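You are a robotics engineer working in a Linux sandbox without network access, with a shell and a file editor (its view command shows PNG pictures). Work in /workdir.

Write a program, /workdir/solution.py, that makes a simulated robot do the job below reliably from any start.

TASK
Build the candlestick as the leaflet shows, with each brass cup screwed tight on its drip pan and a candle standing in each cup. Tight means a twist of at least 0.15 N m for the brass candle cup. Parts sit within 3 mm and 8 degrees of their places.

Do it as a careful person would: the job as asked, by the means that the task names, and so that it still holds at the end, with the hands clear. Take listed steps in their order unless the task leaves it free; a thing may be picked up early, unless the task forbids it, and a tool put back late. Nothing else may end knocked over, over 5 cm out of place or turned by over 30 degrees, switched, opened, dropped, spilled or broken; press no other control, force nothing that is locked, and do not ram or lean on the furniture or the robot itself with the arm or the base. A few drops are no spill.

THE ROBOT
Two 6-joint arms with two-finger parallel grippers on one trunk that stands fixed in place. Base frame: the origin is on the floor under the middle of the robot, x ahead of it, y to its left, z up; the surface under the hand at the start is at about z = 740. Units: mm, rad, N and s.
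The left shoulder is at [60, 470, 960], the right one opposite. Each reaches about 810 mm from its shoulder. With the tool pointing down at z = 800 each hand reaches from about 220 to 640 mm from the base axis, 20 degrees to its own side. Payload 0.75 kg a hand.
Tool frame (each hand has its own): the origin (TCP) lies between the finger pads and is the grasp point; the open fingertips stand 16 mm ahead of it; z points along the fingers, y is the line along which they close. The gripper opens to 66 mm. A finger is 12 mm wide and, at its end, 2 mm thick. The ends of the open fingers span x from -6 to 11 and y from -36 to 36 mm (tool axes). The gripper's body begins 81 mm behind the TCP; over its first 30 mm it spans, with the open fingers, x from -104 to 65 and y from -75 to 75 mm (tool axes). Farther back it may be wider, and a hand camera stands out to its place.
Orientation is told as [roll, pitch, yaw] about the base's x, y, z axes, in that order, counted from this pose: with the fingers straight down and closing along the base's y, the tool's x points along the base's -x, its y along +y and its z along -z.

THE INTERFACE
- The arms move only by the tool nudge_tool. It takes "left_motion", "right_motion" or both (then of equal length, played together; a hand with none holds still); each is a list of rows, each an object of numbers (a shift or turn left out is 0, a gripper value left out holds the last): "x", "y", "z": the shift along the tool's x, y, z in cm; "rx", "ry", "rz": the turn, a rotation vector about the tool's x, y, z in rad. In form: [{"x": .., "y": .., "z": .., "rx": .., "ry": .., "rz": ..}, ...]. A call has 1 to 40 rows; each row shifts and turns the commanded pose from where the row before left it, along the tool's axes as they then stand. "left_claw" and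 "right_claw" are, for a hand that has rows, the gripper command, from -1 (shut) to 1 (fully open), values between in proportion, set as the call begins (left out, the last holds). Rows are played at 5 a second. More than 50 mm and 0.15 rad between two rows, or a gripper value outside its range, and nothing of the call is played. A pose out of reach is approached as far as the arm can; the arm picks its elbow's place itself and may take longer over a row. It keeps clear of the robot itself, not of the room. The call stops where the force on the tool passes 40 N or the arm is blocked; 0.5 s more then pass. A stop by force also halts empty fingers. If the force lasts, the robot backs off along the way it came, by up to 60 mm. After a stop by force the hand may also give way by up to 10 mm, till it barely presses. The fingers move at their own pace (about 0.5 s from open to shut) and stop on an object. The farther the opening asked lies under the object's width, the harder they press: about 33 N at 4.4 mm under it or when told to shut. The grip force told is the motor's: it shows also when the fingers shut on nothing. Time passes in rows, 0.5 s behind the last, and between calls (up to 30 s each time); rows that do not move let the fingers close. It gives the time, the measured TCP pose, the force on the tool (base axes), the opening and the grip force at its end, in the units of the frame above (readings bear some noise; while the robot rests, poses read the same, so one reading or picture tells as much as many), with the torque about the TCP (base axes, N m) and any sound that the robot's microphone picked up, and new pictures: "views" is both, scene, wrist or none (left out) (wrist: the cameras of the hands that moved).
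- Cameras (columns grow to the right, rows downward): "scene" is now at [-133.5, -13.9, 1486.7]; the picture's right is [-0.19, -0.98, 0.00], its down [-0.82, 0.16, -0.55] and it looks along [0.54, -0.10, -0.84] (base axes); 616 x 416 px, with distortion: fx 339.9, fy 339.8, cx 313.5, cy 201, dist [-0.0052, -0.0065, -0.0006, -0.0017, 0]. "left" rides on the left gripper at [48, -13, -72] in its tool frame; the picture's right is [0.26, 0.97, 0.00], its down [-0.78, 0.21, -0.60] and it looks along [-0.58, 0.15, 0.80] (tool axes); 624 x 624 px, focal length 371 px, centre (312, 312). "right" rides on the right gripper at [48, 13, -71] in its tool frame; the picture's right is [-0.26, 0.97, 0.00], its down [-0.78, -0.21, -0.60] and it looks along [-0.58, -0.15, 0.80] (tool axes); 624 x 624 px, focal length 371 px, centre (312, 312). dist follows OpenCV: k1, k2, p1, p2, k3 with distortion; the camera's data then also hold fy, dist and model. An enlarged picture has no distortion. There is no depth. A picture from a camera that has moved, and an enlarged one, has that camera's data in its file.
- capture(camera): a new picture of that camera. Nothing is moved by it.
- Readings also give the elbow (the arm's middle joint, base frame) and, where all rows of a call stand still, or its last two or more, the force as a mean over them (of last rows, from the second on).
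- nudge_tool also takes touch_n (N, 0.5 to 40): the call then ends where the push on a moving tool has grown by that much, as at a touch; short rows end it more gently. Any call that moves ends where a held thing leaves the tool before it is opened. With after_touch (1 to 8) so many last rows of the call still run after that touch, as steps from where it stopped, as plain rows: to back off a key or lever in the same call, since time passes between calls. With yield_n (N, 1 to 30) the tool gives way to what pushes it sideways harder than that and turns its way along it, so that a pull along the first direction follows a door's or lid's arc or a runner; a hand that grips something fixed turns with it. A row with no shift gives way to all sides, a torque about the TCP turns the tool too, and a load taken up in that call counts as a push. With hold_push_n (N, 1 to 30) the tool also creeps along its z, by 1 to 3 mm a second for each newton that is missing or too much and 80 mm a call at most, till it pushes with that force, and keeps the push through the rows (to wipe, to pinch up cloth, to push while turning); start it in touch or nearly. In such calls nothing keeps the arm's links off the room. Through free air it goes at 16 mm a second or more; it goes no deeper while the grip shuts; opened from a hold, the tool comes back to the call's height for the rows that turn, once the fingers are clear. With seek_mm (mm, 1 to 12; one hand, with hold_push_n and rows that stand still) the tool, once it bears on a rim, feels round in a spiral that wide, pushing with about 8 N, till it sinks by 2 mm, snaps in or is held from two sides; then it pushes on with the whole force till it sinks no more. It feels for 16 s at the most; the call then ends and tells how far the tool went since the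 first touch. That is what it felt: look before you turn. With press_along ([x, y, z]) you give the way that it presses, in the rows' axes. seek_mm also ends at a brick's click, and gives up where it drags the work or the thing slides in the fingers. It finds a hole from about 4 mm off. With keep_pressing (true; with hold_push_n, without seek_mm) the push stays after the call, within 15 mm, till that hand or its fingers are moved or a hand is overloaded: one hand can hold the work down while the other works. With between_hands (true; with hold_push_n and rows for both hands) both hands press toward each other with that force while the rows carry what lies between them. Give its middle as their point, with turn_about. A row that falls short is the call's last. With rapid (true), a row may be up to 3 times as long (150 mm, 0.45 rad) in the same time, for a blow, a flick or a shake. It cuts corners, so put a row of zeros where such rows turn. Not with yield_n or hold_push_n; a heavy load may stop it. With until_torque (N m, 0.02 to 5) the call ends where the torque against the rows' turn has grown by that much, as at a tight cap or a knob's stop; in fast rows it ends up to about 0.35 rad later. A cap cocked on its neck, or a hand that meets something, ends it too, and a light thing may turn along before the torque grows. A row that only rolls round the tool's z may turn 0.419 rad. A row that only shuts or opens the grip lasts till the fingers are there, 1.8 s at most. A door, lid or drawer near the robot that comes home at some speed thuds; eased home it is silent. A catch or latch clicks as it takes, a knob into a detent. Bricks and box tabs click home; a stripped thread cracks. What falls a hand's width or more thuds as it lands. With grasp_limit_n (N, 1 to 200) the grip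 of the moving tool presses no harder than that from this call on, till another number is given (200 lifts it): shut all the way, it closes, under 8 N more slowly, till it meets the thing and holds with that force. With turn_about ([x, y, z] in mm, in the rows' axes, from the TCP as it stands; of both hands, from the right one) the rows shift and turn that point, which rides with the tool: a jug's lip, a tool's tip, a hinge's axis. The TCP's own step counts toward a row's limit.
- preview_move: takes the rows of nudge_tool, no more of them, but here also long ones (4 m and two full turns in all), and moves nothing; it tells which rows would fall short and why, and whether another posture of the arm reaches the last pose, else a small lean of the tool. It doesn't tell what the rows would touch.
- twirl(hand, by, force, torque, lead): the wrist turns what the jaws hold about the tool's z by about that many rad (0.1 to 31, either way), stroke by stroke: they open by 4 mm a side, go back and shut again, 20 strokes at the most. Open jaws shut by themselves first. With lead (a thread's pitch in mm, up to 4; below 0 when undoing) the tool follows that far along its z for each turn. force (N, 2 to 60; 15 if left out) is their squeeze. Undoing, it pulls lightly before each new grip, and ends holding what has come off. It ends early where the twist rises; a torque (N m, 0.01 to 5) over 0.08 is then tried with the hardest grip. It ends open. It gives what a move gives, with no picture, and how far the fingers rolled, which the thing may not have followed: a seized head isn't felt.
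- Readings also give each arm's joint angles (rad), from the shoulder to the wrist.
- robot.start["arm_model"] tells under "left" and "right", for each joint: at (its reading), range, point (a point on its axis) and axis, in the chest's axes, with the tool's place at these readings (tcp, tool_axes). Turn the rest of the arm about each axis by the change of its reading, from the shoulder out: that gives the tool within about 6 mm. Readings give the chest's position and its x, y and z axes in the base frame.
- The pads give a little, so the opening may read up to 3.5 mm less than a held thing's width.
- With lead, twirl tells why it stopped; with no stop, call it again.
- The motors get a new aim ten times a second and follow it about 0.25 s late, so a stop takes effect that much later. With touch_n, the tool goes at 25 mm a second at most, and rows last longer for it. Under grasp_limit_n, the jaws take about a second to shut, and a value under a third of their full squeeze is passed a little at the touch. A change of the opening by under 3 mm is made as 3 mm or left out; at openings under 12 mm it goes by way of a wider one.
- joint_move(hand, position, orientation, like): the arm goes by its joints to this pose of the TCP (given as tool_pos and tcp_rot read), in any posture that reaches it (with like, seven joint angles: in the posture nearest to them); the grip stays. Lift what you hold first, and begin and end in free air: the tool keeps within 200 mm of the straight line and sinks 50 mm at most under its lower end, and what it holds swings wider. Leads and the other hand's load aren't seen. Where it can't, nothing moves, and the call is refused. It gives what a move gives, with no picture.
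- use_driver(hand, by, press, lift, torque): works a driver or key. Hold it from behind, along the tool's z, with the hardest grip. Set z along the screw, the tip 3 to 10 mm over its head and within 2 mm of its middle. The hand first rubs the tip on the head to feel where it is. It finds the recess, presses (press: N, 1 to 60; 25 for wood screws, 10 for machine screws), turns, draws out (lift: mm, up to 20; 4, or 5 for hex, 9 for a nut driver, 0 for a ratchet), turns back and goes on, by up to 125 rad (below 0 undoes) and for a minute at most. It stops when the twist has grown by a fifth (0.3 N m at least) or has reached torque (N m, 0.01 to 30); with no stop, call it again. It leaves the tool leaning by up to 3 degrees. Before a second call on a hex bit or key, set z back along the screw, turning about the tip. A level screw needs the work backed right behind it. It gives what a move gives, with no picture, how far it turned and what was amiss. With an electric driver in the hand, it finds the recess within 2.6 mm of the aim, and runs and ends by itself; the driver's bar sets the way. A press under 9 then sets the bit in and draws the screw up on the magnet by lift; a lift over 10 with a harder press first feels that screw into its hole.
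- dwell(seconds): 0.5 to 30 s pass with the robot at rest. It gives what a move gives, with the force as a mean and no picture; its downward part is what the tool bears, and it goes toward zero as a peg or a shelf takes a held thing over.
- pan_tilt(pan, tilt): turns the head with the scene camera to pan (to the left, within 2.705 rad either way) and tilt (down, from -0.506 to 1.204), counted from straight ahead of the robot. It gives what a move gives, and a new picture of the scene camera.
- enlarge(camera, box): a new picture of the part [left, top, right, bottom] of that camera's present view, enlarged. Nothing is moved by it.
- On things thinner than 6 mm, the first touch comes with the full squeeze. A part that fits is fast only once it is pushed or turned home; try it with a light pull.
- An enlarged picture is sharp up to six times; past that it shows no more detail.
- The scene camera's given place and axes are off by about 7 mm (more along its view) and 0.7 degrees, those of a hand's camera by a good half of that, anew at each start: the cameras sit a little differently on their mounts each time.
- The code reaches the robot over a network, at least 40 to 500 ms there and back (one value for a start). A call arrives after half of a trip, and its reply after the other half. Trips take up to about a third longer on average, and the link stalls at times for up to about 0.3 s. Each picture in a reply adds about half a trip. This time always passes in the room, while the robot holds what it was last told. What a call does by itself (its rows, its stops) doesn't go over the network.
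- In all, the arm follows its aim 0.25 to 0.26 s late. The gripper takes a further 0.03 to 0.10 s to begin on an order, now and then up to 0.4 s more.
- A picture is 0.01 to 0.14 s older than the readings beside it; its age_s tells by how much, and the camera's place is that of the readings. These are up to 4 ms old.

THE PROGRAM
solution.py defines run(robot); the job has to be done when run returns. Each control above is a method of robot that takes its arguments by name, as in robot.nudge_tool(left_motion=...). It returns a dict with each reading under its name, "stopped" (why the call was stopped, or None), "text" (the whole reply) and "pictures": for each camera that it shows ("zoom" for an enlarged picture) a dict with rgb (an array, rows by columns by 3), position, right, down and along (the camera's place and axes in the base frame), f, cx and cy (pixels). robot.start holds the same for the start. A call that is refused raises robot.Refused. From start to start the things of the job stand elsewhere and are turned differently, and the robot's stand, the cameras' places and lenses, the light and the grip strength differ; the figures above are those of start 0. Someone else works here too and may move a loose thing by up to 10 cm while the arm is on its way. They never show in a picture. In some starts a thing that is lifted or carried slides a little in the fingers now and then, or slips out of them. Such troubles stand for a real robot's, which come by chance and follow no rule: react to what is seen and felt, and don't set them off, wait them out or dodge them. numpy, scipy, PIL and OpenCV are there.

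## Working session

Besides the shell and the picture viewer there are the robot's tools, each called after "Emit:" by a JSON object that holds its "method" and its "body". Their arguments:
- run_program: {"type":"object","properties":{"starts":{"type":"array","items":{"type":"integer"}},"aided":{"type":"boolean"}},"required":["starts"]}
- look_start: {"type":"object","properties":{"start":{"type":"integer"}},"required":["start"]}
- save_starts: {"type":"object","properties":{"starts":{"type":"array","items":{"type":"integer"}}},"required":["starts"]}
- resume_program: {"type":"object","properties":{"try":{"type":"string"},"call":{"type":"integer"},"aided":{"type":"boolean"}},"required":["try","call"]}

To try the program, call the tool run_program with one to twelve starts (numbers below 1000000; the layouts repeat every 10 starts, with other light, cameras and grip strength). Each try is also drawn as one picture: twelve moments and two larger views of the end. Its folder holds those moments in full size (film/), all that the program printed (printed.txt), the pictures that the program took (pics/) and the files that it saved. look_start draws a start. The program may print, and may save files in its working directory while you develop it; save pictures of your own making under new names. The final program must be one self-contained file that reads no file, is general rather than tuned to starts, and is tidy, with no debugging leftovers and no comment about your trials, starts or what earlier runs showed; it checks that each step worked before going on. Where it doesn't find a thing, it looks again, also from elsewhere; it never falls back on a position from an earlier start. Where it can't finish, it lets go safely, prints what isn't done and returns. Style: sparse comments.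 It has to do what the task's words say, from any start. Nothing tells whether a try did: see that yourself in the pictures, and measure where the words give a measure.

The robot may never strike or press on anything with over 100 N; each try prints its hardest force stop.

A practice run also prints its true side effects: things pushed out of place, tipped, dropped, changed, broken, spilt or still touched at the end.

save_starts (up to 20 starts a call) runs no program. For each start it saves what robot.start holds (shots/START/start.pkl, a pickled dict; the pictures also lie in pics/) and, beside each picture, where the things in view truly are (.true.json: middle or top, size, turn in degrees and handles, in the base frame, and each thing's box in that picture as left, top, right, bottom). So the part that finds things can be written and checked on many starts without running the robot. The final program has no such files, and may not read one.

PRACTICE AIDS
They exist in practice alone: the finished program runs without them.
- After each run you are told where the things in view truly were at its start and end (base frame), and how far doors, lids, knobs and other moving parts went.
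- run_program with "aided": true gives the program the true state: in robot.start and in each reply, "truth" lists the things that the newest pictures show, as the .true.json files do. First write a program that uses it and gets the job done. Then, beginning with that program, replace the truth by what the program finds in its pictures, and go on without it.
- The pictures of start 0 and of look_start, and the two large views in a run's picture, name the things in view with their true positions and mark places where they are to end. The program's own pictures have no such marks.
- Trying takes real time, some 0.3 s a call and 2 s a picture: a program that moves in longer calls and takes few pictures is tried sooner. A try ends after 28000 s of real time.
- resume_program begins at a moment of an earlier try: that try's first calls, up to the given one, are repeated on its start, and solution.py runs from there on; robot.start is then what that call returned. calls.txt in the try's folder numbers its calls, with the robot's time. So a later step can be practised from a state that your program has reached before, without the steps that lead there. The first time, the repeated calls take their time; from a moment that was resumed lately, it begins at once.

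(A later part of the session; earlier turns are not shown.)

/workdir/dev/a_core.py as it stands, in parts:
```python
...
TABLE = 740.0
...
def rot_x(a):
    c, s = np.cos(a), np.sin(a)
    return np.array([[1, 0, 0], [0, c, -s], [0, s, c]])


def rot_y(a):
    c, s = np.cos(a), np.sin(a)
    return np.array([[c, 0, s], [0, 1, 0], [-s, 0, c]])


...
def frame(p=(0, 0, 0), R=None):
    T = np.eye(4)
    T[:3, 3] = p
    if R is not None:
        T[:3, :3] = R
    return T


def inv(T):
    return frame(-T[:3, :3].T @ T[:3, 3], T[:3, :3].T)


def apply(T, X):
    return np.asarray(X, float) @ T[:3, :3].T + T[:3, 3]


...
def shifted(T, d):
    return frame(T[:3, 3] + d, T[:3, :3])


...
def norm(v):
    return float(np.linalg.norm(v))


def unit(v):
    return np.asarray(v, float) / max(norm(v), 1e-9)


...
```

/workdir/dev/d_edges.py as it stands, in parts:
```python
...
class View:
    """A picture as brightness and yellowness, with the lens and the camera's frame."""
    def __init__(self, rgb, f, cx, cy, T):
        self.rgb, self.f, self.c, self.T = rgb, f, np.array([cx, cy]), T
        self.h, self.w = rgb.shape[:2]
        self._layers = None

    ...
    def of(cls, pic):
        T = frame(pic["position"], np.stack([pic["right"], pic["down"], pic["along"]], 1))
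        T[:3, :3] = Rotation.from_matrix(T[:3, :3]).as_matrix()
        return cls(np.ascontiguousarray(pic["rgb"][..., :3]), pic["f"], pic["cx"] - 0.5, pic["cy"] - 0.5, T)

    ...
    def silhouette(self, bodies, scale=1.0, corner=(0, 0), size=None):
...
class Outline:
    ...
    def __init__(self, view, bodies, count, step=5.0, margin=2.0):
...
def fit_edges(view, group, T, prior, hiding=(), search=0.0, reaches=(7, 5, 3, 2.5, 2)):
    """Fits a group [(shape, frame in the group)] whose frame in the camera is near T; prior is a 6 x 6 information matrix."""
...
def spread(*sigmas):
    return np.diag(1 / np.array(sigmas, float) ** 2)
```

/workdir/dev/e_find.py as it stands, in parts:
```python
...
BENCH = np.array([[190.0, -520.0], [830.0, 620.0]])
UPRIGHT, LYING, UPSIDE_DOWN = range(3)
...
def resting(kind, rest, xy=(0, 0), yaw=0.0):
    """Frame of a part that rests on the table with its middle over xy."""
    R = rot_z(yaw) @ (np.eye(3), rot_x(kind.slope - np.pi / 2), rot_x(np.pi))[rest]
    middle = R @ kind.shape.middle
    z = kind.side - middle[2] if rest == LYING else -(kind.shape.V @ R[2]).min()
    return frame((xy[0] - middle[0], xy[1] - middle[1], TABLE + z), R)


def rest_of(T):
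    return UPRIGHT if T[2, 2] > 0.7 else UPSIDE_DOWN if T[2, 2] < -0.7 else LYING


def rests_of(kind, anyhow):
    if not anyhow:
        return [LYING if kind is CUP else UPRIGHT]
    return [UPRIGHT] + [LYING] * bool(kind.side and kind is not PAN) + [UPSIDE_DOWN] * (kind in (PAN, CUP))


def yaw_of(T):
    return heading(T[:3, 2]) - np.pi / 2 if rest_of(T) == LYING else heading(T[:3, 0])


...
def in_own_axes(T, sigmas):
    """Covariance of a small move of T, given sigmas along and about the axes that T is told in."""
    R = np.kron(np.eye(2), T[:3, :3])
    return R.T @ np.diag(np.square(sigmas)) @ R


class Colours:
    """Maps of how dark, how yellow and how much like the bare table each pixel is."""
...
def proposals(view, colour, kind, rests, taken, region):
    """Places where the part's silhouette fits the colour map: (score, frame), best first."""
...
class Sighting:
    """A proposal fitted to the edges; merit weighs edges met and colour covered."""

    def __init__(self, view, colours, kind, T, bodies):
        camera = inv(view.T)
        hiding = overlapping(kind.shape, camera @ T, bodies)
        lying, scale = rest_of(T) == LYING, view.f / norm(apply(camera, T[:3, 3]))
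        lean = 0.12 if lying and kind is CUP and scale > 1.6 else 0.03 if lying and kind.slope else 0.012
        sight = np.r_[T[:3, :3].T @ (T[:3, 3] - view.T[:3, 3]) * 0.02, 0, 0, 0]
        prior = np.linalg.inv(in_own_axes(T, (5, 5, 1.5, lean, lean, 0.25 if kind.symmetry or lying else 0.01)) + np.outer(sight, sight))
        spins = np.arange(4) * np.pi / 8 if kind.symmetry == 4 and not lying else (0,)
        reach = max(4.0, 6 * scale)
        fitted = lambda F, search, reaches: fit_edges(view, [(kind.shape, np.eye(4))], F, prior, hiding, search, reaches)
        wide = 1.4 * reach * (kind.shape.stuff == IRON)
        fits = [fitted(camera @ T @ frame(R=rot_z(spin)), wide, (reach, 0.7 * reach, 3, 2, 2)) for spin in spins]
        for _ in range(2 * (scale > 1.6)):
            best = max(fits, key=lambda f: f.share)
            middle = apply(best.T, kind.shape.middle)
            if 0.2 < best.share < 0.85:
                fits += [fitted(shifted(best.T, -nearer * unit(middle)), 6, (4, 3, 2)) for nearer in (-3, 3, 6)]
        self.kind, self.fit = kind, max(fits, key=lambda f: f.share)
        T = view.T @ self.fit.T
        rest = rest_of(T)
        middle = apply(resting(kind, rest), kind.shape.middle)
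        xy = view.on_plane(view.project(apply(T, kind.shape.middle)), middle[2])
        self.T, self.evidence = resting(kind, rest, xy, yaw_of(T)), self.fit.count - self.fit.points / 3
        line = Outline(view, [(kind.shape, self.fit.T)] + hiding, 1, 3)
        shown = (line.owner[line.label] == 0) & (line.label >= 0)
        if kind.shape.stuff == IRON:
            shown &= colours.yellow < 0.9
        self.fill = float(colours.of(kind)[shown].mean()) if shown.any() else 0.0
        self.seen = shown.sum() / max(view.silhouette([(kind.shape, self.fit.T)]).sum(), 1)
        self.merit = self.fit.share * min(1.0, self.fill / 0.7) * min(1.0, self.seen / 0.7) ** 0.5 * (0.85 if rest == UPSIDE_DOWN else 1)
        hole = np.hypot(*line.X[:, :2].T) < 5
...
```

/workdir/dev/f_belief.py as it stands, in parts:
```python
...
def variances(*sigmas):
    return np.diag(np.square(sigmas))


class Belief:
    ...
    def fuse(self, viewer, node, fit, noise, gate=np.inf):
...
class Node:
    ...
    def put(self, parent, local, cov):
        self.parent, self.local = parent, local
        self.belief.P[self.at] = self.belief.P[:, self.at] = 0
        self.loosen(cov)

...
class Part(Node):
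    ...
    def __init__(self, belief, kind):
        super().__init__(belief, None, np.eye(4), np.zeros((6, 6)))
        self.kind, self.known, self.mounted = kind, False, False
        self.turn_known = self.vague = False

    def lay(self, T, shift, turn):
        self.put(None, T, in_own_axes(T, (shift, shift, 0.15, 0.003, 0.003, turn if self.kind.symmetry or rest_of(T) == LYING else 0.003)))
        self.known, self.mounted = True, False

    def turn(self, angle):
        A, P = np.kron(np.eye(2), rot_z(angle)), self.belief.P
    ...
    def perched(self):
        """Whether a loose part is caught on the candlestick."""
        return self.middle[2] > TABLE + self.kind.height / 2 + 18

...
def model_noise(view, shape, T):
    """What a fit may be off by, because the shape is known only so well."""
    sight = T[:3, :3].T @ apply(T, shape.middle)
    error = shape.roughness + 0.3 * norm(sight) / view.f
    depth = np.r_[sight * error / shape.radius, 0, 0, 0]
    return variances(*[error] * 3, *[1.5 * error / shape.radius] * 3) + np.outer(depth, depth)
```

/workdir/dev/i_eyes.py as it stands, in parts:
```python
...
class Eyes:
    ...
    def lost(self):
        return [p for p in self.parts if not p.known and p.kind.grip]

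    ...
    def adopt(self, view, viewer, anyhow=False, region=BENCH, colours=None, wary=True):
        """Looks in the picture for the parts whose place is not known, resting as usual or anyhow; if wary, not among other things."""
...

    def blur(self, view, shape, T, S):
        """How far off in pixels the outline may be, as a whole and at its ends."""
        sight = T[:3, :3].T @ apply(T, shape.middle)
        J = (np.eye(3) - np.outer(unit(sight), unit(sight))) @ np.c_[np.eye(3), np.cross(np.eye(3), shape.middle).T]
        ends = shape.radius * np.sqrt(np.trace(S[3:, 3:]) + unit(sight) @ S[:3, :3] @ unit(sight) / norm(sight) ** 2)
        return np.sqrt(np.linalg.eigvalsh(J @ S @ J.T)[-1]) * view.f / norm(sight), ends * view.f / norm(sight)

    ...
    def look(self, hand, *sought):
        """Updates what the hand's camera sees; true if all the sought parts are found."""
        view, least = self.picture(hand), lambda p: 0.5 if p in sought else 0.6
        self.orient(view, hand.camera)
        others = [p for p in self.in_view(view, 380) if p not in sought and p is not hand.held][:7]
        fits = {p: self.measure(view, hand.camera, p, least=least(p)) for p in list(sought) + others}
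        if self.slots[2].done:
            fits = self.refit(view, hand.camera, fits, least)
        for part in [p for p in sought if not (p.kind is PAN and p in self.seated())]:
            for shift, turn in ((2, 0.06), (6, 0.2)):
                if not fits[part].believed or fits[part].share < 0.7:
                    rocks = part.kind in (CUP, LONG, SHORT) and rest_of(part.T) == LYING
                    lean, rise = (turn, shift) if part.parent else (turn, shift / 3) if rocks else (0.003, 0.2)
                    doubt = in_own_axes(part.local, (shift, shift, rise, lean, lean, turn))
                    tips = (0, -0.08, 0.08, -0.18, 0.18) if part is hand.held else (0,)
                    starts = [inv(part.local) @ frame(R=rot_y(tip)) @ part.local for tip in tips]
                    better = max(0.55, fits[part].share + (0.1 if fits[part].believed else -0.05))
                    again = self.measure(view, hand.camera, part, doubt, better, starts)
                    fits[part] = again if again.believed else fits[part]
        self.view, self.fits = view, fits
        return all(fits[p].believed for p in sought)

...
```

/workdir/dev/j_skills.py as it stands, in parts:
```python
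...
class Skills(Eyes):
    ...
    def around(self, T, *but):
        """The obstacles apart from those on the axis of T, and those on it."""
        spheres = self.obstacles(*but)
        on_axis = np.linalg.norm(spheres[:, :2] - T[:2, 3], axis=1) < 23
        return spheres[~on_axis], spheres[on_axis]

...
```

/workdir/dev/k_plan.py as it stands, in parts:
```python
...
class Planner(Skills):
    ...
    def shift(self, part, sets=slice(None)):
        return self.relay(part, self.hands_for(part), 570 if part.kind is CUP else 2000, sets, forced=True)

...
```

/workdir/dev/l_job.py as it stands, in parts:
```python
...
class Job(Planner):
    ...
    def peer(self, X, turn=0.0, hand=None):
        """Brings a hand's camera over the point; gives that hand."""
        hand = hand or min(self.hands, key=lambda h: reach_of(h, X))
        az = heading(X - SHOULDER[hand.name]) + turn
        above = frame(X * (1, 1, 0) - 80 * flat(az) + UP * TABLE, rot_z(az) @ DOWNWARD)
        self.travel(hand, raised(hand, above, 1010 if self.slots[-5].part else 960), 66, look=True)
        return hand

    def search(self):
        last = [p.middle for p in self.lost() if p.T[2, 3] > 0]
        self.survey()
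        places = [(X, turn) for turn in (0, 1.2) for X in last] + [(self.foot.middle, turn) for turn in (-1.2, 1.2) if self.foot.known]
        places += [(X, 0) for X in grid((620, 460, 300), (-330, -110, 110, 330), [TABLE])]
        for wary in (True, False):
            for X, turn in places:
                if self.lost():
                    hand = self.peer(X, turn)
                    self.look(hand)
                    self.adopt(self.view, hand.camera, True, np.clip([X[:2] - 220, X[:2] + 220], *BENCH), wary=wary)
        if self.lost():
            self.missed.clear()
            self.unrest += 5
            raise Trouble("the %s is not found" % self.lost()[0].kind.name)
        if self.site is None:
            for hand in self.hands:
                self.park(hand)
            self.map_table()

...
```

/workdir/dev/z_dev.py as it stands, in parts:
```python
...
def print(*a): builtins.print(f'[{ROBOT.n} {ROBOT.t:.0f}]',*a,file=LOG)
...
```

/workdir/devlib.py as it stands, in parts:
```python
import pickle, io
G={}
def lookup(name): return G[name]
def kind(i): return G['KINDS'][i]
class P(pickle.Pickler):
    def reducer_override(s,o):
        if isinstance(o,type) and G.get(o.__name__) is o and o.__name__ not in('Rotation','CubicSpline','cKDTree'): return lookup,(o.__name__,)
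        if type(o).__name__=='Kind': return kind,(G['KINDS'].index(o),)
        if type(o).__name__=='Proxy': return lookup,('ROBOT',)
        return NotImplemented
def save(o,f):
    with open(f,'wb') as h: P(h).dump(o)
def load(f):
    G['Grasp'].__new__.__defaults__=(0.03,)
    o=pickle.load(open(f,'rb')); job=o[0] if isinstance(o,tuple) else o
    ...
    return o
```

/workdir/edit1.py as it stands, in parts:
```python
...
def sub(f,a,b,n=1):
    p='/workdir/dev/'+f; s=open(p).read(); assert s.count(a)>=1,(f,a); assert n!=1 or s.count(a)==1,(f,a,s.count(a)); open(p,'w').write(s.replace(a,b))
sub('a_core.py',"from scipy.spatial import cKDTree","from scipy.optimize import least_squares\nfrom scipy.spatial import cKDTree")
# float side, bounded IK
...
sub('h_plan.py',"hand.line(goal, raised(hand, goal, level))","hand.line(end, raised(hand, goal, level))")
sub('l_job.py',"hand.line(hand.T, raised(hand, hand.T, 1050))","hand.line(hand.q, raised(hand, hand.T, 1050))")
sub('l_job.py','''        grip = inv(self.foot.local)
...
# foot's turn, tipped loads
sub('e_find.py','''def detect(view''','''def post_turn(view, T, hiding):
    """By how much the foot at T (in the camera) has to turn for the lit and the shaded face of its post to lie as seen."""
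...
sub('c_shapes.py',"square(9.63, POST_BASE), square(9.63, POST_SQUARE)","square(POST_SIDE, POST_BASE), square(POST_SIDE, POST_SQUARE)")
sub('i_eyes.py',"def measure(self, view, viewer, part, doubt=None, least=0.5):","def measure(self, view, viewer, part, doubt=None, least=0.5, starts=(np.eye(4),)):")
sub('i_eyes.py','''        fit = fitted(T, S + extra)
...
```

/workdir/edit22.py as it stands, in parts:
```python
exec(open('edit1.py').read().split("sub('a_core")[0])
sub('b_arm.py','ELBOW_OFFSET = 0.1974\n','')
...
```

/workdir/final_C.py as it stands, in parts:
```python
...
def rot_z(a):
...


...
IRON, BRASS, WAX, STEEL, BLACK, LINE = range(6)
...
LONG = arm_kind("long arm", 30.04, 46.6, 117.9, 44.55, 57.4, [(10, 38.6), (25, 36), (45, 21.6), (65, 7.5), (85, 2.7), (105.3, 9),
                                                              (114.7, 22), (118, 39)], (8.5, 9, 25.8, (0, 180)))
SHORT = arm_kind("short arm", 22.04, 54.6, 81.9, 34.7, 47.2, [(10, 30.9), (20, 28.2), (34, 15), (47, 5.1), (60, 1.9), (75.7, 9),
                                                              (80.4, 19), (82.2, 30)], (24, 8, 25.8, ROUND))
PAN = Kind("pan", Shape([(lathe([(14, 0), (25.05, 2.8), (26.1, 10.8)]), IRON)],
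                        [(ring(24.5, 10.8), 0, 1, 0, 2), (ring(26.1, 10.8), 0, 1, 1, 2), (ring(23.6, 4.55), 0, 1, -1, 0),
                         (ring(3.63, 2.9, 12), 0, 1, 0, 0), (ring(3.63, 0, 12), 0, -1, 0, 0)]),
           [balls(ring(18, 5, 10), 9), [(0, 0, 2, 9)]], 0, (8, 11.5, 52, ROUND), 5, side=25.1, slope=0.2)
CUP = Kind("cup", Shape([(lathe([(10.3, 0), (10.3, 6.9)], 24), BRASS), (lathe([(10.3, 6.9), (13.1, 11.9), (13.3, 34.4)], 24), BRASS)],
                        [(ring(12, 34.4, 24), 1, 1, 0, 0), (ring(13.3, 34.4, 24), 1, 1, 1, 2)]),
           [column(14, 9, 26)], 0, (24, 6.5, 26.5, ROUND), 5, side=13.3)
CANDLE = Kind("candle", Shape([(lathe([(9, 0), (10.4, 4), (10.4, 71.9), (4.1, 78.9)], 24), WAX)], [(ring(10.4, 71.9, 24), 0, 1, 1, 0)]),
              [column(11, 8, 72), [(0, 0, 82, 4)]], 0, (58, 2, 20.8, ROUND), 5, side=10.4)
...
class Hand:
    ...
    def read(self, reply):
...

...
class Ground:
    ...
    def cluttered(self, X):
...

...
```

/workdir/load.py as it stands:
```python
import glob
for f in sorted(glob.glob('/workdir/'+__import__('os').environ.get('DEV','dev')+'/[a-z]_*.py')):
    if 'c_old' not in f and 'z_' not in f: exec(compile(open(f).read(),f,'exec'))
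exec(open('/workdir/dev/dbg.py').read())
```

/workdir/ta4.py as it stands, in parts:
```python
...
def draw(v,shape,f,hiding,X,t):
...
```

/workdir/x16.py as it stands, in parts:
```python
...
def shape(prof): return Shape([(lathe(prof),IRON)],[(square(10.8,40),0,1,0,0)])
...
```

```bash
cd /workdir/dev; cat h_plan.py | cut -c1-200; cat z_dev.py | head -90
```

```text
# ---------------------------------------------------------------- room around the gripper

# Boxes in the tool frame: x from, x to, half width (for the fingers: beyond their inner face), z from, z to, whether it widens backwards.
FINGERS = np.array([(-5, 5, 1.5, -40, 16, 1), (-31, 21, 32, -80, -40, 0)])
BODY = np.array([(-33, 30, 76, -106, -78, 0), (-108, -30, 28, -140, -95, 0), (26, 64, 30, -100, -64, 0), (-42, 42, 42, -245, -100, 0)])
PLATFORM_FRONT, PLATFORM_TOP = 178.0, 862.0
NOTHING = np.zeros((0, 4))


def flat_gaps(X, spheres):
    """Distance seen from above between points and spheres."""
    return np.linalg.norm(X[..., None, :2] - spheres[:, :2], axis=-1) - spheres[:, 3]


def box_gap(G, boxes, spheres):
    """For each tool frame, the least distance between the boxes and the spheres."""
    low, high = G[:, :3, 3].min(0) - (260, 260, 90), G[:, :3, 3].max(0) + (260, 260, 300)
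    spheres = spheres[((spheres[:, :3] > low) & (spheres[:, :3] < high)).all(1)].astype(np.float32)
    if not len(spheres):
        return np.full(len(G), 99.0)
    G = G.astype(np.float32)
    x, y, z = (G[:, :3, :3].transpose(0, 2, 1) @ (spheres[:, :3].T - G[:, :3, 3:])).transpose(1, 0, 2)
    y, least = np.abs(y), np.float32(1e6)
    for x0, x1, half, z0, z1, widens in boxes.astype(np.float32):
        level = np.clip(z, z0, z1)
        if widens:
            x0, x1, half = x0 - 0.346 * (z1 - level), x1 + 0.209 * (z1 - level), half + 0.407 * (z1 - level)
        least = np.minimum(least, ((x - np.clip(x, x0, x1)) ** 2 + np.maximum(y - half, 0) ** 2) * (1 - 0.14 * widens) + (z - level) ** 2)
    return (np.sqrt(least) - spheres[:, 3]).min(1).astype(float)


def room(hand, q, opening, spheres, between=NOTHING, load=NOTHING):
    """Least clearance at each posture; `between` may lie between the fingers, `load` rides in the tool frame."""
    G = hand.pose(q)
    boxes = np.vstack([FINGERS + (0, 0, opening / 2, 0, 0, 0), BODY])
    X = G[:, :3, :3] @ np.vstack([grid(b[:2], (-b[2], b[2]), b[3:5]) for b in boxes[1:]]).T + G[:, :3, 3:]
    elbow, wrist, _ = links(hand.name, q + hand.linkage.bias[:6])
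    gaps = [box_gap(G, boxes, spheres), box_gap(G, BODY, between), 1.5 * (X[:, 2].min(1) - TABLE),
            np.maximum(X[:, 0] - PLATFORM_FRONT, X[:, 2] - PLATFORM_TOP).min(1),
            np.maximum(wrist[:, 0] - PLATFORM_FRONT - 14, wrist[:, 2] - PLATFORM_TOP - 75)]
    tall = np.vstack([spheres, between])
    tall = tall[tall[:, 2] + tall[:, 3] > min(wrist[:, 2].min(), elbow[:, 2].min()) - 80]
    if len(tall):
        along, offset = (elbow - wrist)[:, None] / FORE, tall[:, :3] - wrist[:, None]
        offset = offset - along * np.clip((offset * along).sum(2, keepdims=True), 0, FORE)
        gaps.append((np.linalg.norm(offset, axis=2) - tall[:, 3] - 45).min(1))
    if len(load):
        for_each = [np.c_[apply(T, load[:, :3]), load[:, 3]] for T in G]
        gaps.append([min(gap(L, spheres[np.abs(spheres[:, :3] - L[0, :3]).max(1) < 190]), (L[:, 2] - L[:, 3]).min() - TABLE + 8) for L in for_each])
    return np.min(gaps, 0)


def raised(hand, T, level):
    """The tool frame lifted to that height, and drawn in where the arm is too short."""
    T = shifted(T, UP * max(level - T[2, 3], 0))
    w = T[:3, 3] - WRIST * T[:3, 2] - SHOULDER[hand.name]
    excess = norm(w[:2]) - np.sqrt(max(592 ** 2 - w[2] ** 2, 1e4))
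    return shifted(T, -max(excess, 0) * unit(w * (1, 1, 0))) if T[2, 3] <= level + 1 else T


def route(hand, goal, opening, spheres, load=NOTHING):
    """The lowest joint path to the goal that keeps clear of the spheres; at a cramped place it begins or ends with a step aside."""
    end, best, still = hand.posture(goal), (-1e9, None), np.zeros(3)
    back = lambda T: T[:3, 2] * (-110, -110, 0)
    for aside, short in [(step, still) for step in (still, *ring(20, 0, 8), back(hand.T))] + [(still, back(goal))]:
        start, near = shifted(hand.T, aside), shifted(goal, short)
        first = hand.line(hand.q, start) if aside.any() else [hand.q]
        last = hand.line(end, near)[::-1] if short.any() else [end]
        for level in (0, 835, 865, 900, 940, 990, 1050, 1110):
            if 0 < level < min(start[2, 3], goal[2, 3]) + 5:
                continue
            up = hand.line(first[-1], raised(hand, start, level)) if level else first[-1:]
            down = hand.line(last[0], raised(hand, near, level))[::-1] if level else last[:1]
            across = np.linspace(up[-1], down[0], int(np.abs(up[-1] - down[0]).max() / 0.035) + 2)
            path = np.vstack([hand.q, first, up, across, down, last, end])
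            X = hand.pose(path)[:, :3, 3]
            gaps = room(hand, path, opening, spheres, load=load)
            needed = np.minimum.reduce([np.full(len(X), 20.0), gaps[0] - 2 + 0.25 * np.linalg.norm(X - X[0], axis=1),
                                        gaps[-1] - 2 + 0.25 * np.linalg.norm(X - X[-1], axis=1)])
            spare = min((gaps - needed).min(), 200 * (leeway(path).min() - min(leeway(path[[0, -1]]).min(), 0) + 0.06))
            if spare >= 0:
                return path
            best = max(best, (spare - 3 * (aside + short).any(), path), key=lambda b: b[0])
        if best[0] > -3:
            break
    if best[0] < -10:
        raise Trouble("no free way for the %s hand" % hand.name)
    return best[1]


class Ground:
    """Where the table is bare, and spheres over whatever else stands on it, from the scene camera's view."""
    STEP = 14.0

    def __init__(self, view, colours, bodies):
        covered = view.silhouette(bodies)
        bare = cv2.morphologyEx(colours.bare.astype(np.uint8), cv2.MORPH_OPEN, np.ones((3, 3), np.uint8))
        _, labels, sizes, _ = cv2.connectedComponentsWithStats(bare, connectivity=4)
        self.top = np.zeros_like(bare)
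        cv2.fillConvexPoly(self.top, cv2.convexHull(cv2.findNonZero(np.uint8(labels == 1 + sizes[1:, 4].argmax()))), 1)
        near = cv2.dilate(covered, np.ones((7, 7), np.uint8)) | cv2.dilate(covered, np.ones((41, 41), np.uint8)) & ~colours.coloured
        inner = cv2.erode(self.top, np.ones((13, 13), np.uint8)) > 0
        clutter = (near == 0) & (bare == 0) & (inner | colours.coloured & (colours.light > 0.6))
        rims = cv2.morphologyEx(np.log(colours.light + 0.1), cv2.MORPH_GRADIENT, np.ones((3, 3), np.uint8)) > 0.12
        rims &= (cv2.erode(self.top, np.ones((21, 21), np.uint8)) > 0) & (cv2.dilate(covered, np.ones((61, 61), np.uint8)) == 0)
        rims &= cv2.dilate(np.uint8(clutter & (colours.coloured | (colours.light < 0.3))), np.ones((15, 15), np.uint8)) == 0
        clutter |= cv2.morphologyEx(np.uint8(rims), cv2.MORPH_CLOSE, np.ones((45, 45), np.uint8)) > 0
        clutter = cv2.morphologyEx(np.uint8(clutter), cv2.MORPH_OPEN, np.ones((5, 5), np.uint8))
        self.clutter = cv2.morphologyEx(clutter, cv2.MORPH_CLOSE, np.ones((9, 9), np.uint8))
        self.view = View(self.top[..., None], view.f, *view.c, view.T)
        self.cells = np.stack(np.meshgrid(*[np.arange(a, b, self.STEP) for a, b in BENCH.T], [TABLE], indexing="ij"), -1)[:, :, 0]
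        self.refresh(view.T)

    def marked(self, mask, X):
        uv = np.clip(np.round(self.view.project(X)).astype(int), 0, (self.view.w - 1, self.view.h - 1))
        return mask[uv[..., 1], uv[..., 0]] > 0

    def cluttered(self, X):
        return self.marked(self.clutter, X)

    def refresh(self, camera, parts=NOTHING):
        """Sets up the spheres for the camera's place as now believed, but not where known parts lie."""
        self.view.T = camera
        above = self.cells[:, :, None] + UP * np.array([2, 8, 14, 21, 28, 35])[:, None]
        height = 7 * np.cumprod(self.cluttered(above), 2).sum(2) * (flat_gaps(self.cells, parts).min(-1, initial=99) > 11)
        self.spheres = balls(self.cells[height > 0] + UP * (height[height > 0, None] - 7), 7)

    def block(self, X):
        cv2.circle(self.clutter, tuple(int(c) for c in self.view.project(X * (1, 1, 0) + UP * (TABLE + 5))), 22, 1, -1)

    def carries(self, X, radius):
        rim = X[..., None, :] * (1, 1, 0) + ring(radius, TABLE, 12)
        return (self.marked(self.top, rim) & on_bench(rim)).all(-1)


# ---------------------------------------------------------------- grasps

Grasp = namedtuple("Grasp", "G point width opening mass")


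class Grasps:
    """Tool frames in the part's own frame; grasps of one family differ only by a turn that leaves the part the same."""

    def __init__(self, kind, spins, leans, heights, ahead, width, margin, roll=0.0, x=0.0, mass=None):
        self.width, self.opening, self.mass, self.x = width, min(width + margin, 66), mass or kind.mass, x
        table = grid(spins, sorted({s * lean for lean in leans for s in (1, -1)}), heights)
        R = turns(2, np.radians(table[:, 0])) @ turns(1, np.radians(table[:, 1])) @ DOWNWARD @ rot_z(roll)
        G = frames(UP * table[:, 2:] + (x, 0, 0) - ahead * R[..., 2], R)
        clear = box_gap(G, BODY, kind.spheres) > 5
        self.G, self.table = G[clear], table[clear]

    def __getitem__(self, i):
        return Grasp(self.G[i], np.array([self.x, 0, self.table[i, 2]]), self.width, self.opening, self.mass)

    @lru_cache(None)
    def families(self, symmetry):
        keys = np.c_[self.table[:, 0] % (360 / symmetry) if symmetry else 0 * self.table[:, 0], self.table[:, 1:]]
        return np.unique(keys, axis=0, return_inverse=True)[1].ravel()


@lru_cache(None)
def grasp_sets(kind, rest):
    """The usual grasps, then those for far or cramped places."""
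    height, ahead, width, spins = kind.grip
    if kind is FOOT:
        return [Grasps(kind, spins, (20, 28, 36, 44, 50), (60, 75, 90), ahead, width, 26)]
    if rest == UPRIGHT:
        fine = np.arange(0, 360, 7.5) if len(spins) > 8 else np.add.outer(spins, (-7, 0, 7)).ravel()
        heights = (height, height + {CANDLE: 8, CUP: 4, SPACER: 5}.get(kind, 0))
        return [Grasps(kind, spins, (0, 10, 20, 28, 36, 44, 50, 56), [height], ahead, width, 17),
                Grasps(kind, fine, (0, 6, 12, 18, 24, 29) + tuple(range(33, 61, 3)), set(heights), ahead, width, 10)]
    if rest == UPSIDE_DOWN:
        return [Grasps(kind, spins, (124, 130, 136), [min(kind.height / 2, kind.height - 8.4)], ahead, width, 17)]
    spins, ahead = spins if kind.symmetry == 2 else ROUND, max(ahead, 21.3 - kind.side)
    sets = [Grasps(kind, spins, (44, 50, 56, 62, 75, 90, 105, 120), [height], ahead, width, 17),
            Grasps(kind, spins, range(48, 140, 6), (0.7 * height, height, 1.17 * height), ahead, width, 9)]
    if kind in (CUP, SPACER):
        sets.append(Grasps(kind, range(0, 360, 6), [90], [kind.height / 2], ahead, kind.height, 12, np.pi / 2))
    elif kind in (LONG, SHORT):
        sets.append(Grasps(kind, np.add.outer((90, 270), range(-36, 37, 6)).ravel(), [90], [kind.hub / 2], 10, kind.hub, 15, np.pi / 2))
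    return sets[2 * (kind is LONG):]


def rate(hand, G, grasp, spheres, hover, between=NOTHING, wanted=True, lenience=0.0, lifting=True):
    """Cost of working at each tool frame, coming from `hover` away; infinite where it can't be done."""
    cost = np.full(len(G), np.inf)
    tilt = np.arccos(np.clip(-G[:, 2, 2], -1, 1))
    tips = G[:, 2, 3] - TABLE - np.abs(G[:, 2, :3]) @ (5, grasp.opening / 2, 16) + 2 * lenience
    index = np.flatnonzero(wanted & (tilt < 1.1 + lenience) & (np.abs(G[:, 2, 1]) < 0.2 + 0.05 * lenience) & (tips > 1))
    G, tilt = G[index], tilt[index]
    q, above = hand.solve(G), hand.solve(frames(G[:, :3, 3] + np.broadcast_to(hover, (len(cost), 3))[index], G[:, :3, :3]))
    spare, excess = np.minimum(leeway(q), leeway(above)) + 0.012 * lenience, lifting * strain(q, grasp.mass) - hand.strength
    ok = (spare > 0) & (np.abs(q - above).max(1) < 0.8 + lenience) & (excess < 0)
    if ok.any():
        gaps = room(hand, np.vstack([q[ok], above[ok]]), grasp.opening, spheres, between).reshape(2, -1).min(0) + 2 * lenience
        glance = np.arccos(np.clip(0.58 * G[ok, 2, 0] - 0.8 * G[ok, 2, 2], -1, 1))
        cost[index[ok]] = np.where(gaps > min(0.26 * (grasp.opening - grasp.width), 4.5), (tilt[ok] / 0.7) ** 2 + 0.04 / (spare[ok] + 0.03)
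                                   + 2 * np.maximum(glance - 0.65, 0) ** 2 + (10 / np.maximum(gaps, 2)) ** 1.5
                                   + 30 * np.maximum(excess[ok] + 0.05, 0), np.inf)
    return cost


def overload(hand, G, grasp):
    """How much nearer to the shoulder the part should be, for the arm to lift it with ease."""
    excess = strain(hand.solve(G), grasp.mass) - hand.strength
    return np.where(excess > -0.025, (excess + 0.05) / STRAIN_PER_MM, 0)


def best_pair(first, second, families):
    """The cheapest two grasps of one family: their cost and their indices."""
    least = np.full(families.max() + 1, np.inf)
    np.minimum.at(least, families, second)
    i = (first + least[families]).argmin()
    return first[i] + least[families[i]], i, np.where(families == families[i], second, np.inf).argmin()

# ================= DEV =================
import sys, os, time, pickle, traceback, builtins
sys.path.insert(0,'/workdir')
import devlib, resource
T0=time.time()
devlib.G=globals()
np.set_printoptions(suppress=True,linewidth=200,precision=1)
LOG=open('log.txt','w',buffering=1)
def print(*a): builtins.print(f'[{ROBOT.n} {ROBOT.t:.0f}]',*a,file=LOG)
class Proxy:
    def __init__(s,r): s.r=r; s.start=r.start; s.Refused=r.Refused; s.n=RESUME[1] if RESUME else 0; s.t=r.start.get('time_s',0); s.truth=r.start.get('truth',[])
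    def __getattr__(s,name):
        f=getattr(s.r,name)
        def call(**k):
            r=f(**k); s.n+=1; s.t=r.get('time_s',s.t)
            if r.get('truth'): s.truth=r['truth']
            usual=('_mean force','_tool_pos','_tcp_rot','_ft_force','_wrist_torque','_gripper_width','_grip_force','_joint angles','_elbow','chest ','head pan','time_s','stops so far','joints allow a turn','picture','torque grew')
            extra=[l for l in r['text'].split('\n') if l and not any(u in l.split(':')[0] or u in('picture','torque grew') and u in l for u in usual)]
            if extra and name not in('enlarge','capture','pan_tilt'): print('  TEXT',name,' | '.join(extra)[:500])
            return r
        return call
def truth_of(p):
    key={'foot':'candlestick foot','candle':'beeswax','cup':'cup','long arm':'long','short arm':'short'}.get(p.kind.name,p.kind.name)
    ts=[t for t in ROBOT.truth if key in t['name']]
    if not ts: return None
    t=min(ts,key=lambda t:norm(np.array(t['centre'])-p.middle))
    return t if norm(np.array(t['centre'])-p.middle)<45 else None
def overlay(job,hand,name):
    v=job.view; img=(255*(v.rgb/255.)**0.7).astype(np.uint8)
    for p,f in job.fits.items():
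        line=Outline(v,[(p.kind.shape,f.T)]+overlapping(p.kind.shape,f.T,job.bodies(hand.camera,p)),1,5)
        for q in line.uv: cv2.circle(img,(int(q[0]*16),int(q[1]*16)),14,(0,255,0) if f.believed else (255,0,0),-1,cv2.LINE_AA,4)
    cv2.putText(img,name,(4,16),0,.6,(255,255,0),2); cv2.imwrite(f'o{name}.jpg',img[...,::-1])
def wrap_method(cls,name,after=None,before=None):
    f=getattr(cls,name)
    def g(self,*a,**k):
        if before: before(self,*a,**k)
        r=f(self,*a,**k)
        if after: after(self,r,*a,**k)
        return r
    setattr(cls,name,g)
def before_look(job,hand,*sought):
    job.prior={p:inv(hand.T)@p.T for p in sought}
    pic=hand.reply.get('pictures',{}).get(hand.name)
    if KEEP and pic is not None:
        h,g=job.__dict__.pop('view',None),job.ground; job.ground=None; job.fits=None; w=job.wide; job.wide=None
        other=[(o,o.reply) for o in job.hands if o is not hand]
        for o,r in other: o.reply={k:v for k,v in r.items() if k!='pictures'}
        devlib.save((job,hand,sought),f'k{ROBOT.n}.pkl'); job.ground=g; job.wide=w
def after_look(job,r,hand,*sought):
    out=[]
    for p,f in job.fits.items():
        s=f"{p.kind.name[:3]}{f.share:.2f}{'' if f.believed else '!'}"
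        if p in sought:
            d=untwist(inv(job.prior[p])@inv(hand.T)@p.T); R=p.T[:3,:3]; s+=f"/{f.count} d{R@d[:3]} r{np.degrees(R@d[3:])}"
            t=truth_of(p)
            if t and TRUTH: s+=f" e{p.middle-t['centre']}"+(f"y{np.degrees(wrap(heading(p.T[:3,0])-np.radians(t['yaw']),2*np.pi/p.kind.symmetry)):.0f}" if p.kind.symmetry else '')+(f"t{t['tilt']}" if t['tilt'] not in(0,90) else '')
        out.append(s)
    print('  look',hand.name[0],' '.join(out)); overlay(job,hand,str(ROBOT.n))
wrap_method(Eyes,'look',after_look,before_look)
MOVES=open('moves.txt','w',buffering=1)
def before_follow(h,*a,**k): h.q0=h.q.copy(); h.side0=h.side.copy()
def after_follow(h,r,path,pace=1,opening=None,look=False,free=True):
    if free: builtins.print(HANDS.index(h.name),KINDS.index(h.held.kind) if h.held else -1,pace,*h.side0,*h.side,*np.r_[h.q0,h.q,backward(h.name,h.command),path[-1]].round(5),file=MOVES)
    if VERBOSE:
        d=untwist(inv(h.pose(np.array(path[-1])))@h.T); print('    mv',h.name[0],h.T[:3,3],'miss',h.T[:3,:3]@d[:3],'F',np.array(h.reply[h.name+'_ft_force']),'w',h.width,'' if free else 'contact')
wrap_method(Hand,'follow',after_follow,before_follow)
wrap_method(Hand,'grip',lambda h,r,*a,**k:print('  grip',a[0],'->',r,h.reply[h.name+'_grip_force']))
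def before_sink(h,point,target,*a,**k): h.dbg=[target-apply(h.T,point)]; h.dbgp=(point,target)
STEPF=open('steps.txt','w',buffering=1)
def before_step(h,dq,**k): h.q0=h.q.copy(); h.side0=h.side.copy(); h.u0=backward(h.name,h.command)
def after_step(h,r,dq,**k):
    builtins.print(ROBOT.n,HANDS.index(h.name),KINDS.index(h.held.kind) if h.held else -1,*h.side0,*h.side,*np.r_[h.q0,h.q,h.u0,backward(h.name,h.command),dq].round(5),file=STEPF)
    if getattr(h,'dbgp',None): h.dbg.append(h.dbgp[1]-apply(h.T,h.dbgp[0]))
def after_sink(h,r,*a,**k): print('  sink',r,' '.join('%.1f,%.1f,%.1f'%tuple(-m) for m in h.dbg),'Fz',h.reply[h.name+'_ft_force'][2]); h.dbgp=None
wrap_method(Hand,'sink',after_sink,before_sink); wrap_method(Hand,'step',after_step,before_step)
wrap_method(Skills,'pick',None,lambda j,h,p,g,*a:print('PICK',h.name,p.kind.name,'rest',rest_of(p.T),p.middle,'open',g.opening,'tilt',round(np.degrees(np.arccos(np.clip(-(p.T@g.G)[2,2],-1,1)))),'q',h.solve(p.T@g.G)))
wrap_method(Hand,'roll',lambda h,r,a,*x,**k:print('  roll',round(a,2),'->',h.q[5].round(2),'M',round(h.felt_twist(),2),(h.reply['stopped'] or '')[:12]))
wrap_method(Skills,'screw_on',None,lambda j,h,s,sp:print('SCREW',s.T[:3,3]))
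wrap_method(Skills,'set_down',None,lambda j,h,g:print('DOWN',g[:3,3],'rest',rest_of(g)))
wrap_method(Skills,'fit_on',None,lambda j,h,s,sp:print('FIT',s.kind.name,s.T[:3,3]))
wrap_method(Slot,'offset',lambda s,r,p:print('  offset',r))
wrap_method(Hand,'anchor',lambda h,r:print('  ANCHOR',r))
wrap_method(Skills,'settle',lambda j,r,h,s:print('  seated',(lambda e:(e[:3],np.degrees(e[3:])))(untwist(inv(s.local)@s.part.local))))
wrap_method(Job,'inspect',None,lambda j,s:print('INSPECT',s.kind.name,s.T[:3,3]))
wrap_method(Job,'recover',None,lambda j,h:print('RECOVER',h.name,h.held and h.held.kind.name))
wrap_method(Job,'peer',None,lambda j,X,*a,**k:print('PEER',X,a))
wrap_method(Planner,'rehearse',lambda j,r,site,*a,**k:print('  rehearse',site[:2,3],round(np.degrees(heading(site[:3,0]))),round(r,0),f'cpu {time.process_time():.0f}'))
wrap_method(Eyes,'check_fingers',lambda j,r,h,v:print('  fingers',r,inv(h.camera.local)[:3,3]))
```

```bash
cd /workdir; cp -r dev dev_bak12; sed -n '90,140p' dev/z_dev.py | cut -c1-260; cat ck.py; ls runs/039_start200 | sed 's/[0-9]\+/N/g' | sort | uniq -c; for r in 036 037 038 039; do ls runs/${r}_start*/k*.pkl 2>/dev/null | wc -l; done; cat runs/040_start304/pics/493_left.json | head -c 600; grep -n "propped\|perched" dev/*.py | cut -c1-140
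```

```text
wrap_method(Eyes,'check_fingers',lambda j,r,h,v:print('  fingers',r,inv(h.camera.local)[:3,3]))
wrap_method(Job,'choose_site',lambda j,r:print('SITE',j.site[:2,3],round(np.degrees(heading(j.site[:3,0])))))
wrap_method(Job,'calibrate',lambda j,r,h:print('  bias',1000*h.linkage.bias[:6],h.linkage.bias[6:],'flange',h.flange.local[:3,3]))
wrap_method(Eyes,'adopt',lambda j,r,*a,**k:print('  adopt: unknown',[p.kind.name for p in j.parts if not p.known]))
def after_overview(job,v): cv2.imwrite(f's{ROBOT.n}.jpg',v.rgb[...,::-1]); pickle.dump((v.rgb,v.f,v.c,v.T),open(f's{ROBOT.n}.pkl','wb'))
wrap_method(Eyes,'overview',after_overview)
def true_yaws():
    t={x['name']:x for x in ROBOT.truth}; f=t.get('candlestick foot')
    if not f: return 'no foot'
    pans=[np.array(x['centre'])-f['centre'] for x in ROBOT.truth if 'pan' in x['name']]
    ends=lambda z:[p for p in pans if abs(p[2]-z)<4]
    fine=['%.1f'%wrap(np.degrees(heading(e[0]-e[1]))-f['yaw'],90) if len(e)==2 else '-' for e in (ends(2),ends(50))]
    return f"foot {f['yaw']} {f['centre'][:2]} "+' '.join(n[:5]+'%.0f'%wrap(t[n]['yaw']-f['yaw'],90) for n in ('iron ball','long candle arm','brass spacer','short candle arm') if n in t)+' pans '+' '.join(fine)
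wrap_method(Skills,'look_at_arm',lambda j,r,h,c:print('  ARM skews %.1f %.1f foot %.1f'%tuple(np.degrees([j.slots[2].skew(),j.slots[4].skew(),heading(j.foot.T[:3,0])])),j.foot.T[:2,3],'TRUE',true_yaws()))
wrap_method(Skills,'push',None,lambda j,h,c,s,**k:print('PUSH',h.name,c.carrier.kind.name,round(np.degrees(s),1)))
wrap_method(Skills,'square_arms',None,lambda j:print('SQUARE gaps',j.sweep_gap(1),j.sweep_gap(-1)))
class Enough(BaseException): pass
def checkpoint(job):
    job.view=job.fits=None
    for h in job.hands: h.reply={k:v for k,v in h.reply.items() if k!='pictures'}
    job.wide._layers=None; devlib.save(job,f'c{ROBOT.n}.pkl'); print('STEP',f'cpu {time.process_time():.0f} wall {time.time()-T0:.0f} rss {resource.getrusage(0).ru_maxrss//1024}')
    job.steps=getattr(job,'steps',0)+1
    if job.steps>STEPS: raise Enough()
wrap_method(Job,'step',None,checkpoint)
def run(robot):
    global ROBOT
    ROBOT=Proxy(robot); job=None
    try:
        try:
            if RESUME:
                job=devlib.load(f'/workdir/runs/{RESUME[0]}/c{RESUME[1]}.pkl'); job.steps=0
                for h in job.hands: h.__dict__.setdefault('short',False)
                for k,v in dict(top_cup=job.slots[-6],squarings=0,square=False).items(): job.__dict__.setdefault(k,v)
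            else:
                job=Job(ROBOT); job.begin()
            main(job)
        except Trouble as e: print('Stopping:',e)
        job.finish()
    except Enough: pass
    except BaseException:
        print(traceback.format_exc()[-1200:])
    builtins.print('calls',ROBOT.n,'cpu',round(time.process_time()),'undone',sum(not s.done for s in job.slots))
def main(job): job.work()
exec(open('/workdir/load.py').read())
import devlib
devlib.G=globals(); ROBOT=None
np.set_printoptions(suppress=True,linewidth=200,precision=2)
def ck(run,n,c='c'): return devlib.load(f'/workdir/runs/{run}/{c}{n}.pkl')
     25 cN.pkl
      1 calls.txt
      1 film
      1 film.png
      1 log.txt
      1 moves.txt
     51 oN.jpg
      1 pics
      1 printed.txt
     11 sN.jpg
     11 sN.pkl
      1 solution.py
      1 steps.txt
0
1722
0
0
{"position": [422.8, 222.2, 1029.7], "right": [0.2983, 0.9529, 0.0543], "down": [0.7625, -0.2721, 0.5869], "along": [0.5741, -0.1337, -0.8078], "f": 371.1, "cx": 312.0, "cy": 312.0, "age_s": 0.102}dev/f_belief.py:140:    def perched(self):
dev/j_skills.py:118:        change, G, spheres, perched = untwist(inv(planned) @ part.T), part.T @ grasp.G, self.beside(part), part.perched
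dev/j_skills.py:121:        slide = 0 if perched or dragging else overload(hand, G, grasp)
dev/j_skills.py:151:        if perched:
dev/j_skills.py:211:        return self.around(part.T, part)[0] if part.perched else self.obstacles(part)
dev/k_plan.py:363:            if part.perched:
```

```bash
cd /workdir; cat > edit_prop.py <<'EOF'
exec(open('edit1.py').read().split("sub('a_core")[0])
sub('e_find.py', '''    def __init__(self, view, colours, kind, T, bodies):
        camera = inv(view.T)''', '''    def __init__(self, view, colours, kind, T, bodies, propped=False):
        camera = inv(view.T)''')
sub('e_find.py', '''        sight = np.r_[T[:3, :3].T @ (T[:3, 3] - view.T[:3, 3]) * 0.02, 0, 0, 0]
        prior = np.linalg.inv(in_own_axes(T, (5, 5, 1.5, lean, lean,''', '''        rise, lean = (6, 0.2) if propped else (1.5, lean)
        sight = np.r_[T[:3, :3].T @ (T[:3, 3] - view.T[:3, 3]) * 0.02, 0, 0, 0]
        prior = np.linalg.inv(in_own_axes(T, (5, 5, rise, lean, lean,''')
sub('e_find.py', '''        self.T, self.evidence = resting(kind, rest, xy, yaw_of(T)), self.fit.count - self.fit.points / 3''',
'''        self.T, self.evidence = T if propped else resting(kind, rest, xy, yaw_of(T)), self.fit.count - self.fit.points / 3''')
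open('dev/e_find.py','a').write('''

def detect_propped(view, kind, known, hiding, region, barred):
    """The best sighting of a part that has come to rest on another thing, or None."""
    colours, camera, eye = Colours(view), inv(view.T), view.T[:3, 3]
    bodies = [(other.shape, camera @ T) for other, T in known] + list(hiding)
    alike = [body for body in bodies if (body[0].stuff in (IRON, BLACK)) == (kind.shape.stuff == IRON)]
    doubles = np.array([apply(T, other.shape.middle) - eye for other, T in known if other is not PAN or kind is PAN])
    middle = lambda T: apply(T, kind.shape.middle)
    free = lambda T: not barred(middle(T)) and np.linalg.norm(np.cross(doubles, unit(middle(T) - eye)), axis=1).min() > 12
    places = proposals(view, colours.of(kind), kind, rests_of(kind, True), view.silhouette(alike).astype(np.float32), region)
    sightings = []
    for T in [T for _, T in places if free(T)][:16]:
        lifted = middle(T) + 6 * (eye - middle(T)) / (eye - middle(T))[2]
        for R in (np.eye(3), rot_x(0.25), rot_x(-0.25), rot_y(0.25), rot_y(-0.25)):
            sightings.append(Sighting(view, colours, kind, frame(lifted, R) @ shifted(T, -middle(T)), bodies, True))
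    good = [s for s in sightings if s.merit > 0.72 and free(s.T) and -8 < apply(s.T, kind.shape.V)[:, 2].min() - TABLE < 25]
    return max(good, key=lambda s: s.merit, default=None)
''')
sub('f_belief.py', '''        self.turn_known = self.vague = False
''', '''        self.turn_known = self.vague = self.propped = False
''')
sub('f_belief.py', '''        self.known, self.mounted = True, False

    def turn(''', '''        self.known, self.mounted, self.propped = True, False, False

    def prop(self, T):
        self.put(None, T, variances(20, 20, 20, 0.3, 0.3, 0.3 if self.kind.symmetry else 0.003))
        self.known, self.mounted, self.propped, self.vague, self.turn_known = True, False, True, False, False

    def turn(''')
sub('f_belief.py', '''        """Whether a loose part is caught on the candlestick."""
        return self.middle[2]''', '''        """Whether a loose part rests on another thing or is caught on the candlestick."""
        return self.propped or self.middle[2]''')
sub('i_eyes.py', '''    def blur(self, view, shape, T, S):''', '''    def adopt_propped(self, view, viewer, region, wary):
        fingers = [b for b in self.bodies(viewer) if b[0].stuff == BLACK]
        for part in self.lost() if self.foot.known else ():
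            known = [(p.kind, p.T) for p in self.parts if p.known]
            sighting = detect_propped(view, part.kind, known, fingers, region, lambda X: wary and self.ground.cluttered(X))
            if sighting:
                part.prop(sighting.T)
                self.belief.fuse(viewer, part, sighting.fit, model_noise(view, part.kind.shape, sighting.fit.T))
                view.T = viewer.T

    def blur(self, view, shape, T, S):''')
sub('i_eyes.py', '''rocks = part.kind in (CUP, LONG, SHORT) and rest_of(part.T) == LYING''', '''rocks = part.propped or part.kind in (CUP, LONG, SHORT) and rest_of(part.T) == LYING''')
sub('j_skills.py', '''self.around(part.T, part)[0] if part.perched''', '''self.around(frame(part.middle), part)[0] if part.perched''')
sub('k_plan.py', '''            if part.perched:
                return self.shift(part) or self.free(part)''', '''            if part.perched:
                move = self.shift(part) or self.free(part)
                if move or not part.propped:
                    return move''')
sub('l_job.py', '''        for wary in (True, False):
            for X, turn in places:
                if self.lost():
                    hand = self.peer(X, turn)
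                    self.look(hand)
                    self.adopt(self.view, hand.camera, True, np.clip([X[:2] - 220, X[:2] + 220], *BENCH), wary=wary)
''', '''        for wary, propped in ((True, False), (True, True), (False, False), (False, True)):
            for X, turn in places:
                if self.lost():
                    hand, region = self.peer(X, turn), np.clip([X[:2] - 220, X[:2] + 220], *BENCH)
                    self.look(hand)
                    if propped:
                        self.adopt_propped(self.view, hand.camera, region, wary)
                    else:
                        self.adopt(self.view, hand.camera, True, region, wary=wary)
''')
EOF
python3 edit_prop.py; cat dev/dbg.py | head -40; grep -n "def frame\b\|def frame(\|def shifted" -A4 dev/a_core.py; grep -n "def silhouette" -A16 dev/d_edges.py; grep -n "self.stuff" dev/*.py
```

```text
import pickle, json, sys
sys.path.insert(0,'/workdir')
from mont import mont
from scipy.interpolate import CubicSpline
np.set_printoptions(suppress=True,linewidth=200,precision=2)
def draw(view,bodies,count=None,gamma=0.7,img=None,step=4,color=None):
    img=(255*(view.rgb/255.)**gamma).astype(np.uint8) if img is None else img
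    line=Outline(view,bodies,len(bodies) if count is None else count,step)
    if len(line.uv):
        off,w=find_edges(view,line,2)
        for p,o,ww in zip(line.uv,off,w):
            cv2.circle(img,(int(p[0]*16),int(p[1]*16)),14,color or ((0,255,0) if abs(o)<1 and ww>0.3 else (255,0,0)),-1,cv2.LINE_AA,4)
    return img
43:def frame(p=(0, 0, 0), R=None):
44-    T = np.eye(4)
45-    T[:3, 3] = p
46-    if R is not None:
47-        T[:3, :3] = R
--
67:def shifted(T, d):
68-    return frame(T[:3, 3] + d, T[:3, :3])
69-
70-
71-def blend(A, B, s):
53:    def silhouette(self, bodies, scale=1.0, corner=(0, 0), size=None):
54-        mask = np.zeros(size or (round(self.h * scale), round(self.w * scale)), np.uint8)
55-        for shape, T in bodies:
56-            P = apply(T, shape.V)
57-            uv = np.round(np.clip((self.pixel(P) + 0.5) * scale - 0.5 - corner, -9000, 9000) * 8).astype(np.int32)
58-            for a, b, stuff in shape.pieces:
59-                if P[a:b, 2].min() > 5 or stuff == BLACK:
60-                    cv2.fillConvexPoly(mask, cv2.convexHull(uv[a:b]), 1, cv2.LINE_8, 3)
61-        return mask
62-
63-    def sample(self, uv, image=None):
64-        uv = np.asarray(uv, np.float32)
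65-        image = self.layers if image is None else image
66-        out = cv2.remap(image, uv.reshape(len(uv), -1, 2), None, cv2.INTER_LINEAR, borderMode=cv2.BORDER_REPLICATE)
67-        return out.reshape(uv.shape[:-1] + image.shape[2:])
68-
69-
dev/c_shapes.py:43:        self.stuff, self.roughness = pieces[0][1], roughness
dev/d_edges.py:135:        self.body, self.stuff = rows[:, 7].astype(int), rows[:, 8].astype(int)
```

```bash
cd /workdir; cat > tp.py <<'EOF'
exec(open('ck.py').read())
import time
D='runs/040_start304/pics/'
truth=[(PAN,(537,190)),(PAN,(512,287)),(PAN,(381,299)),(CANDLE,(455,216)),(CUP,(543,381))]
known=[(k,resting(k,UPRIGHT,xy)) for k,xy in truth]
tiles=[]
for n in '493_left 495_left 502_left 503_left 516_left 518_left'.split():
    pic=json.load(open(D+n+'.json')); pic['rgb']=cv2.imread(D+n+'.png')[...,::-1].copy(); v=View.of(pic)
    A=known[0][1]; group=[(k.shape,inv(A)@T) for k,T in known]
    fit=max((fit_edges(v,group,frame(R=rot_z(r))@inv(v.T)@A,spread(15,15,8,.05,.05,.05),[],70,(14,10,7,5,4,3,2)) for r in (0,-.05,.05,-.1,.1)),key=lambda f:f.count)
    v.T=A@inv(fit.T); t=time.time()
    s=detect_propped(v,PAN,known,[],np.array([[340,0],[780,440.]]),lambda X:False)
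    print(n,'group %.2f'%fit.share,'%.1fs'%(time.time()-t),s and (round(s.merit,2),apply(s.T,PAN.shape.middle),s.T[:3,2],round(np.degrees(np.arccos(s.T[2,2])))))
    img=draw(v,[(PAN.shape,s.fit.T)]) if s else v.rgb.copy(); tiles.append(img[:320])
cv2.imwrite('tp.png',np.vstack([np.hstack(tiles[i:i+2]) for i in (0,2,4)])[...,::-1])
EOF
python3 tp.py
```

```text
493_left group 0.60 0.7s (1.0, array([565.03, 224.44, 749.59]), array([0.11, 0.19, 0.98]), 12)
495_left group 0.66 1.1s (0.99, array([565.36, 225.98, 748.47]), array([0.12, 0.18, 0.98]), 12)
502_left group 0.60 0.7s (0.98, array([563.23, 223.89, 752.9 ]), array([0.08, 0.21, 0.97]), 13)
503_left group 0.58 0.8s (0.79, array([562.73, 225.74, 760.12]), array([0.1 , 0.18, 0.98]), 12)
516_left group 0.82 0.6s (0.83, array([568.56, 222.9 , 747.9 ]), array([0.13, 0.22, 0.97]), 15)
518_left group 0.69 1.1s (0.99, array([565.24, 225.78, 748.68]), array([0.13, 0.18, 0.98]), 13)
```

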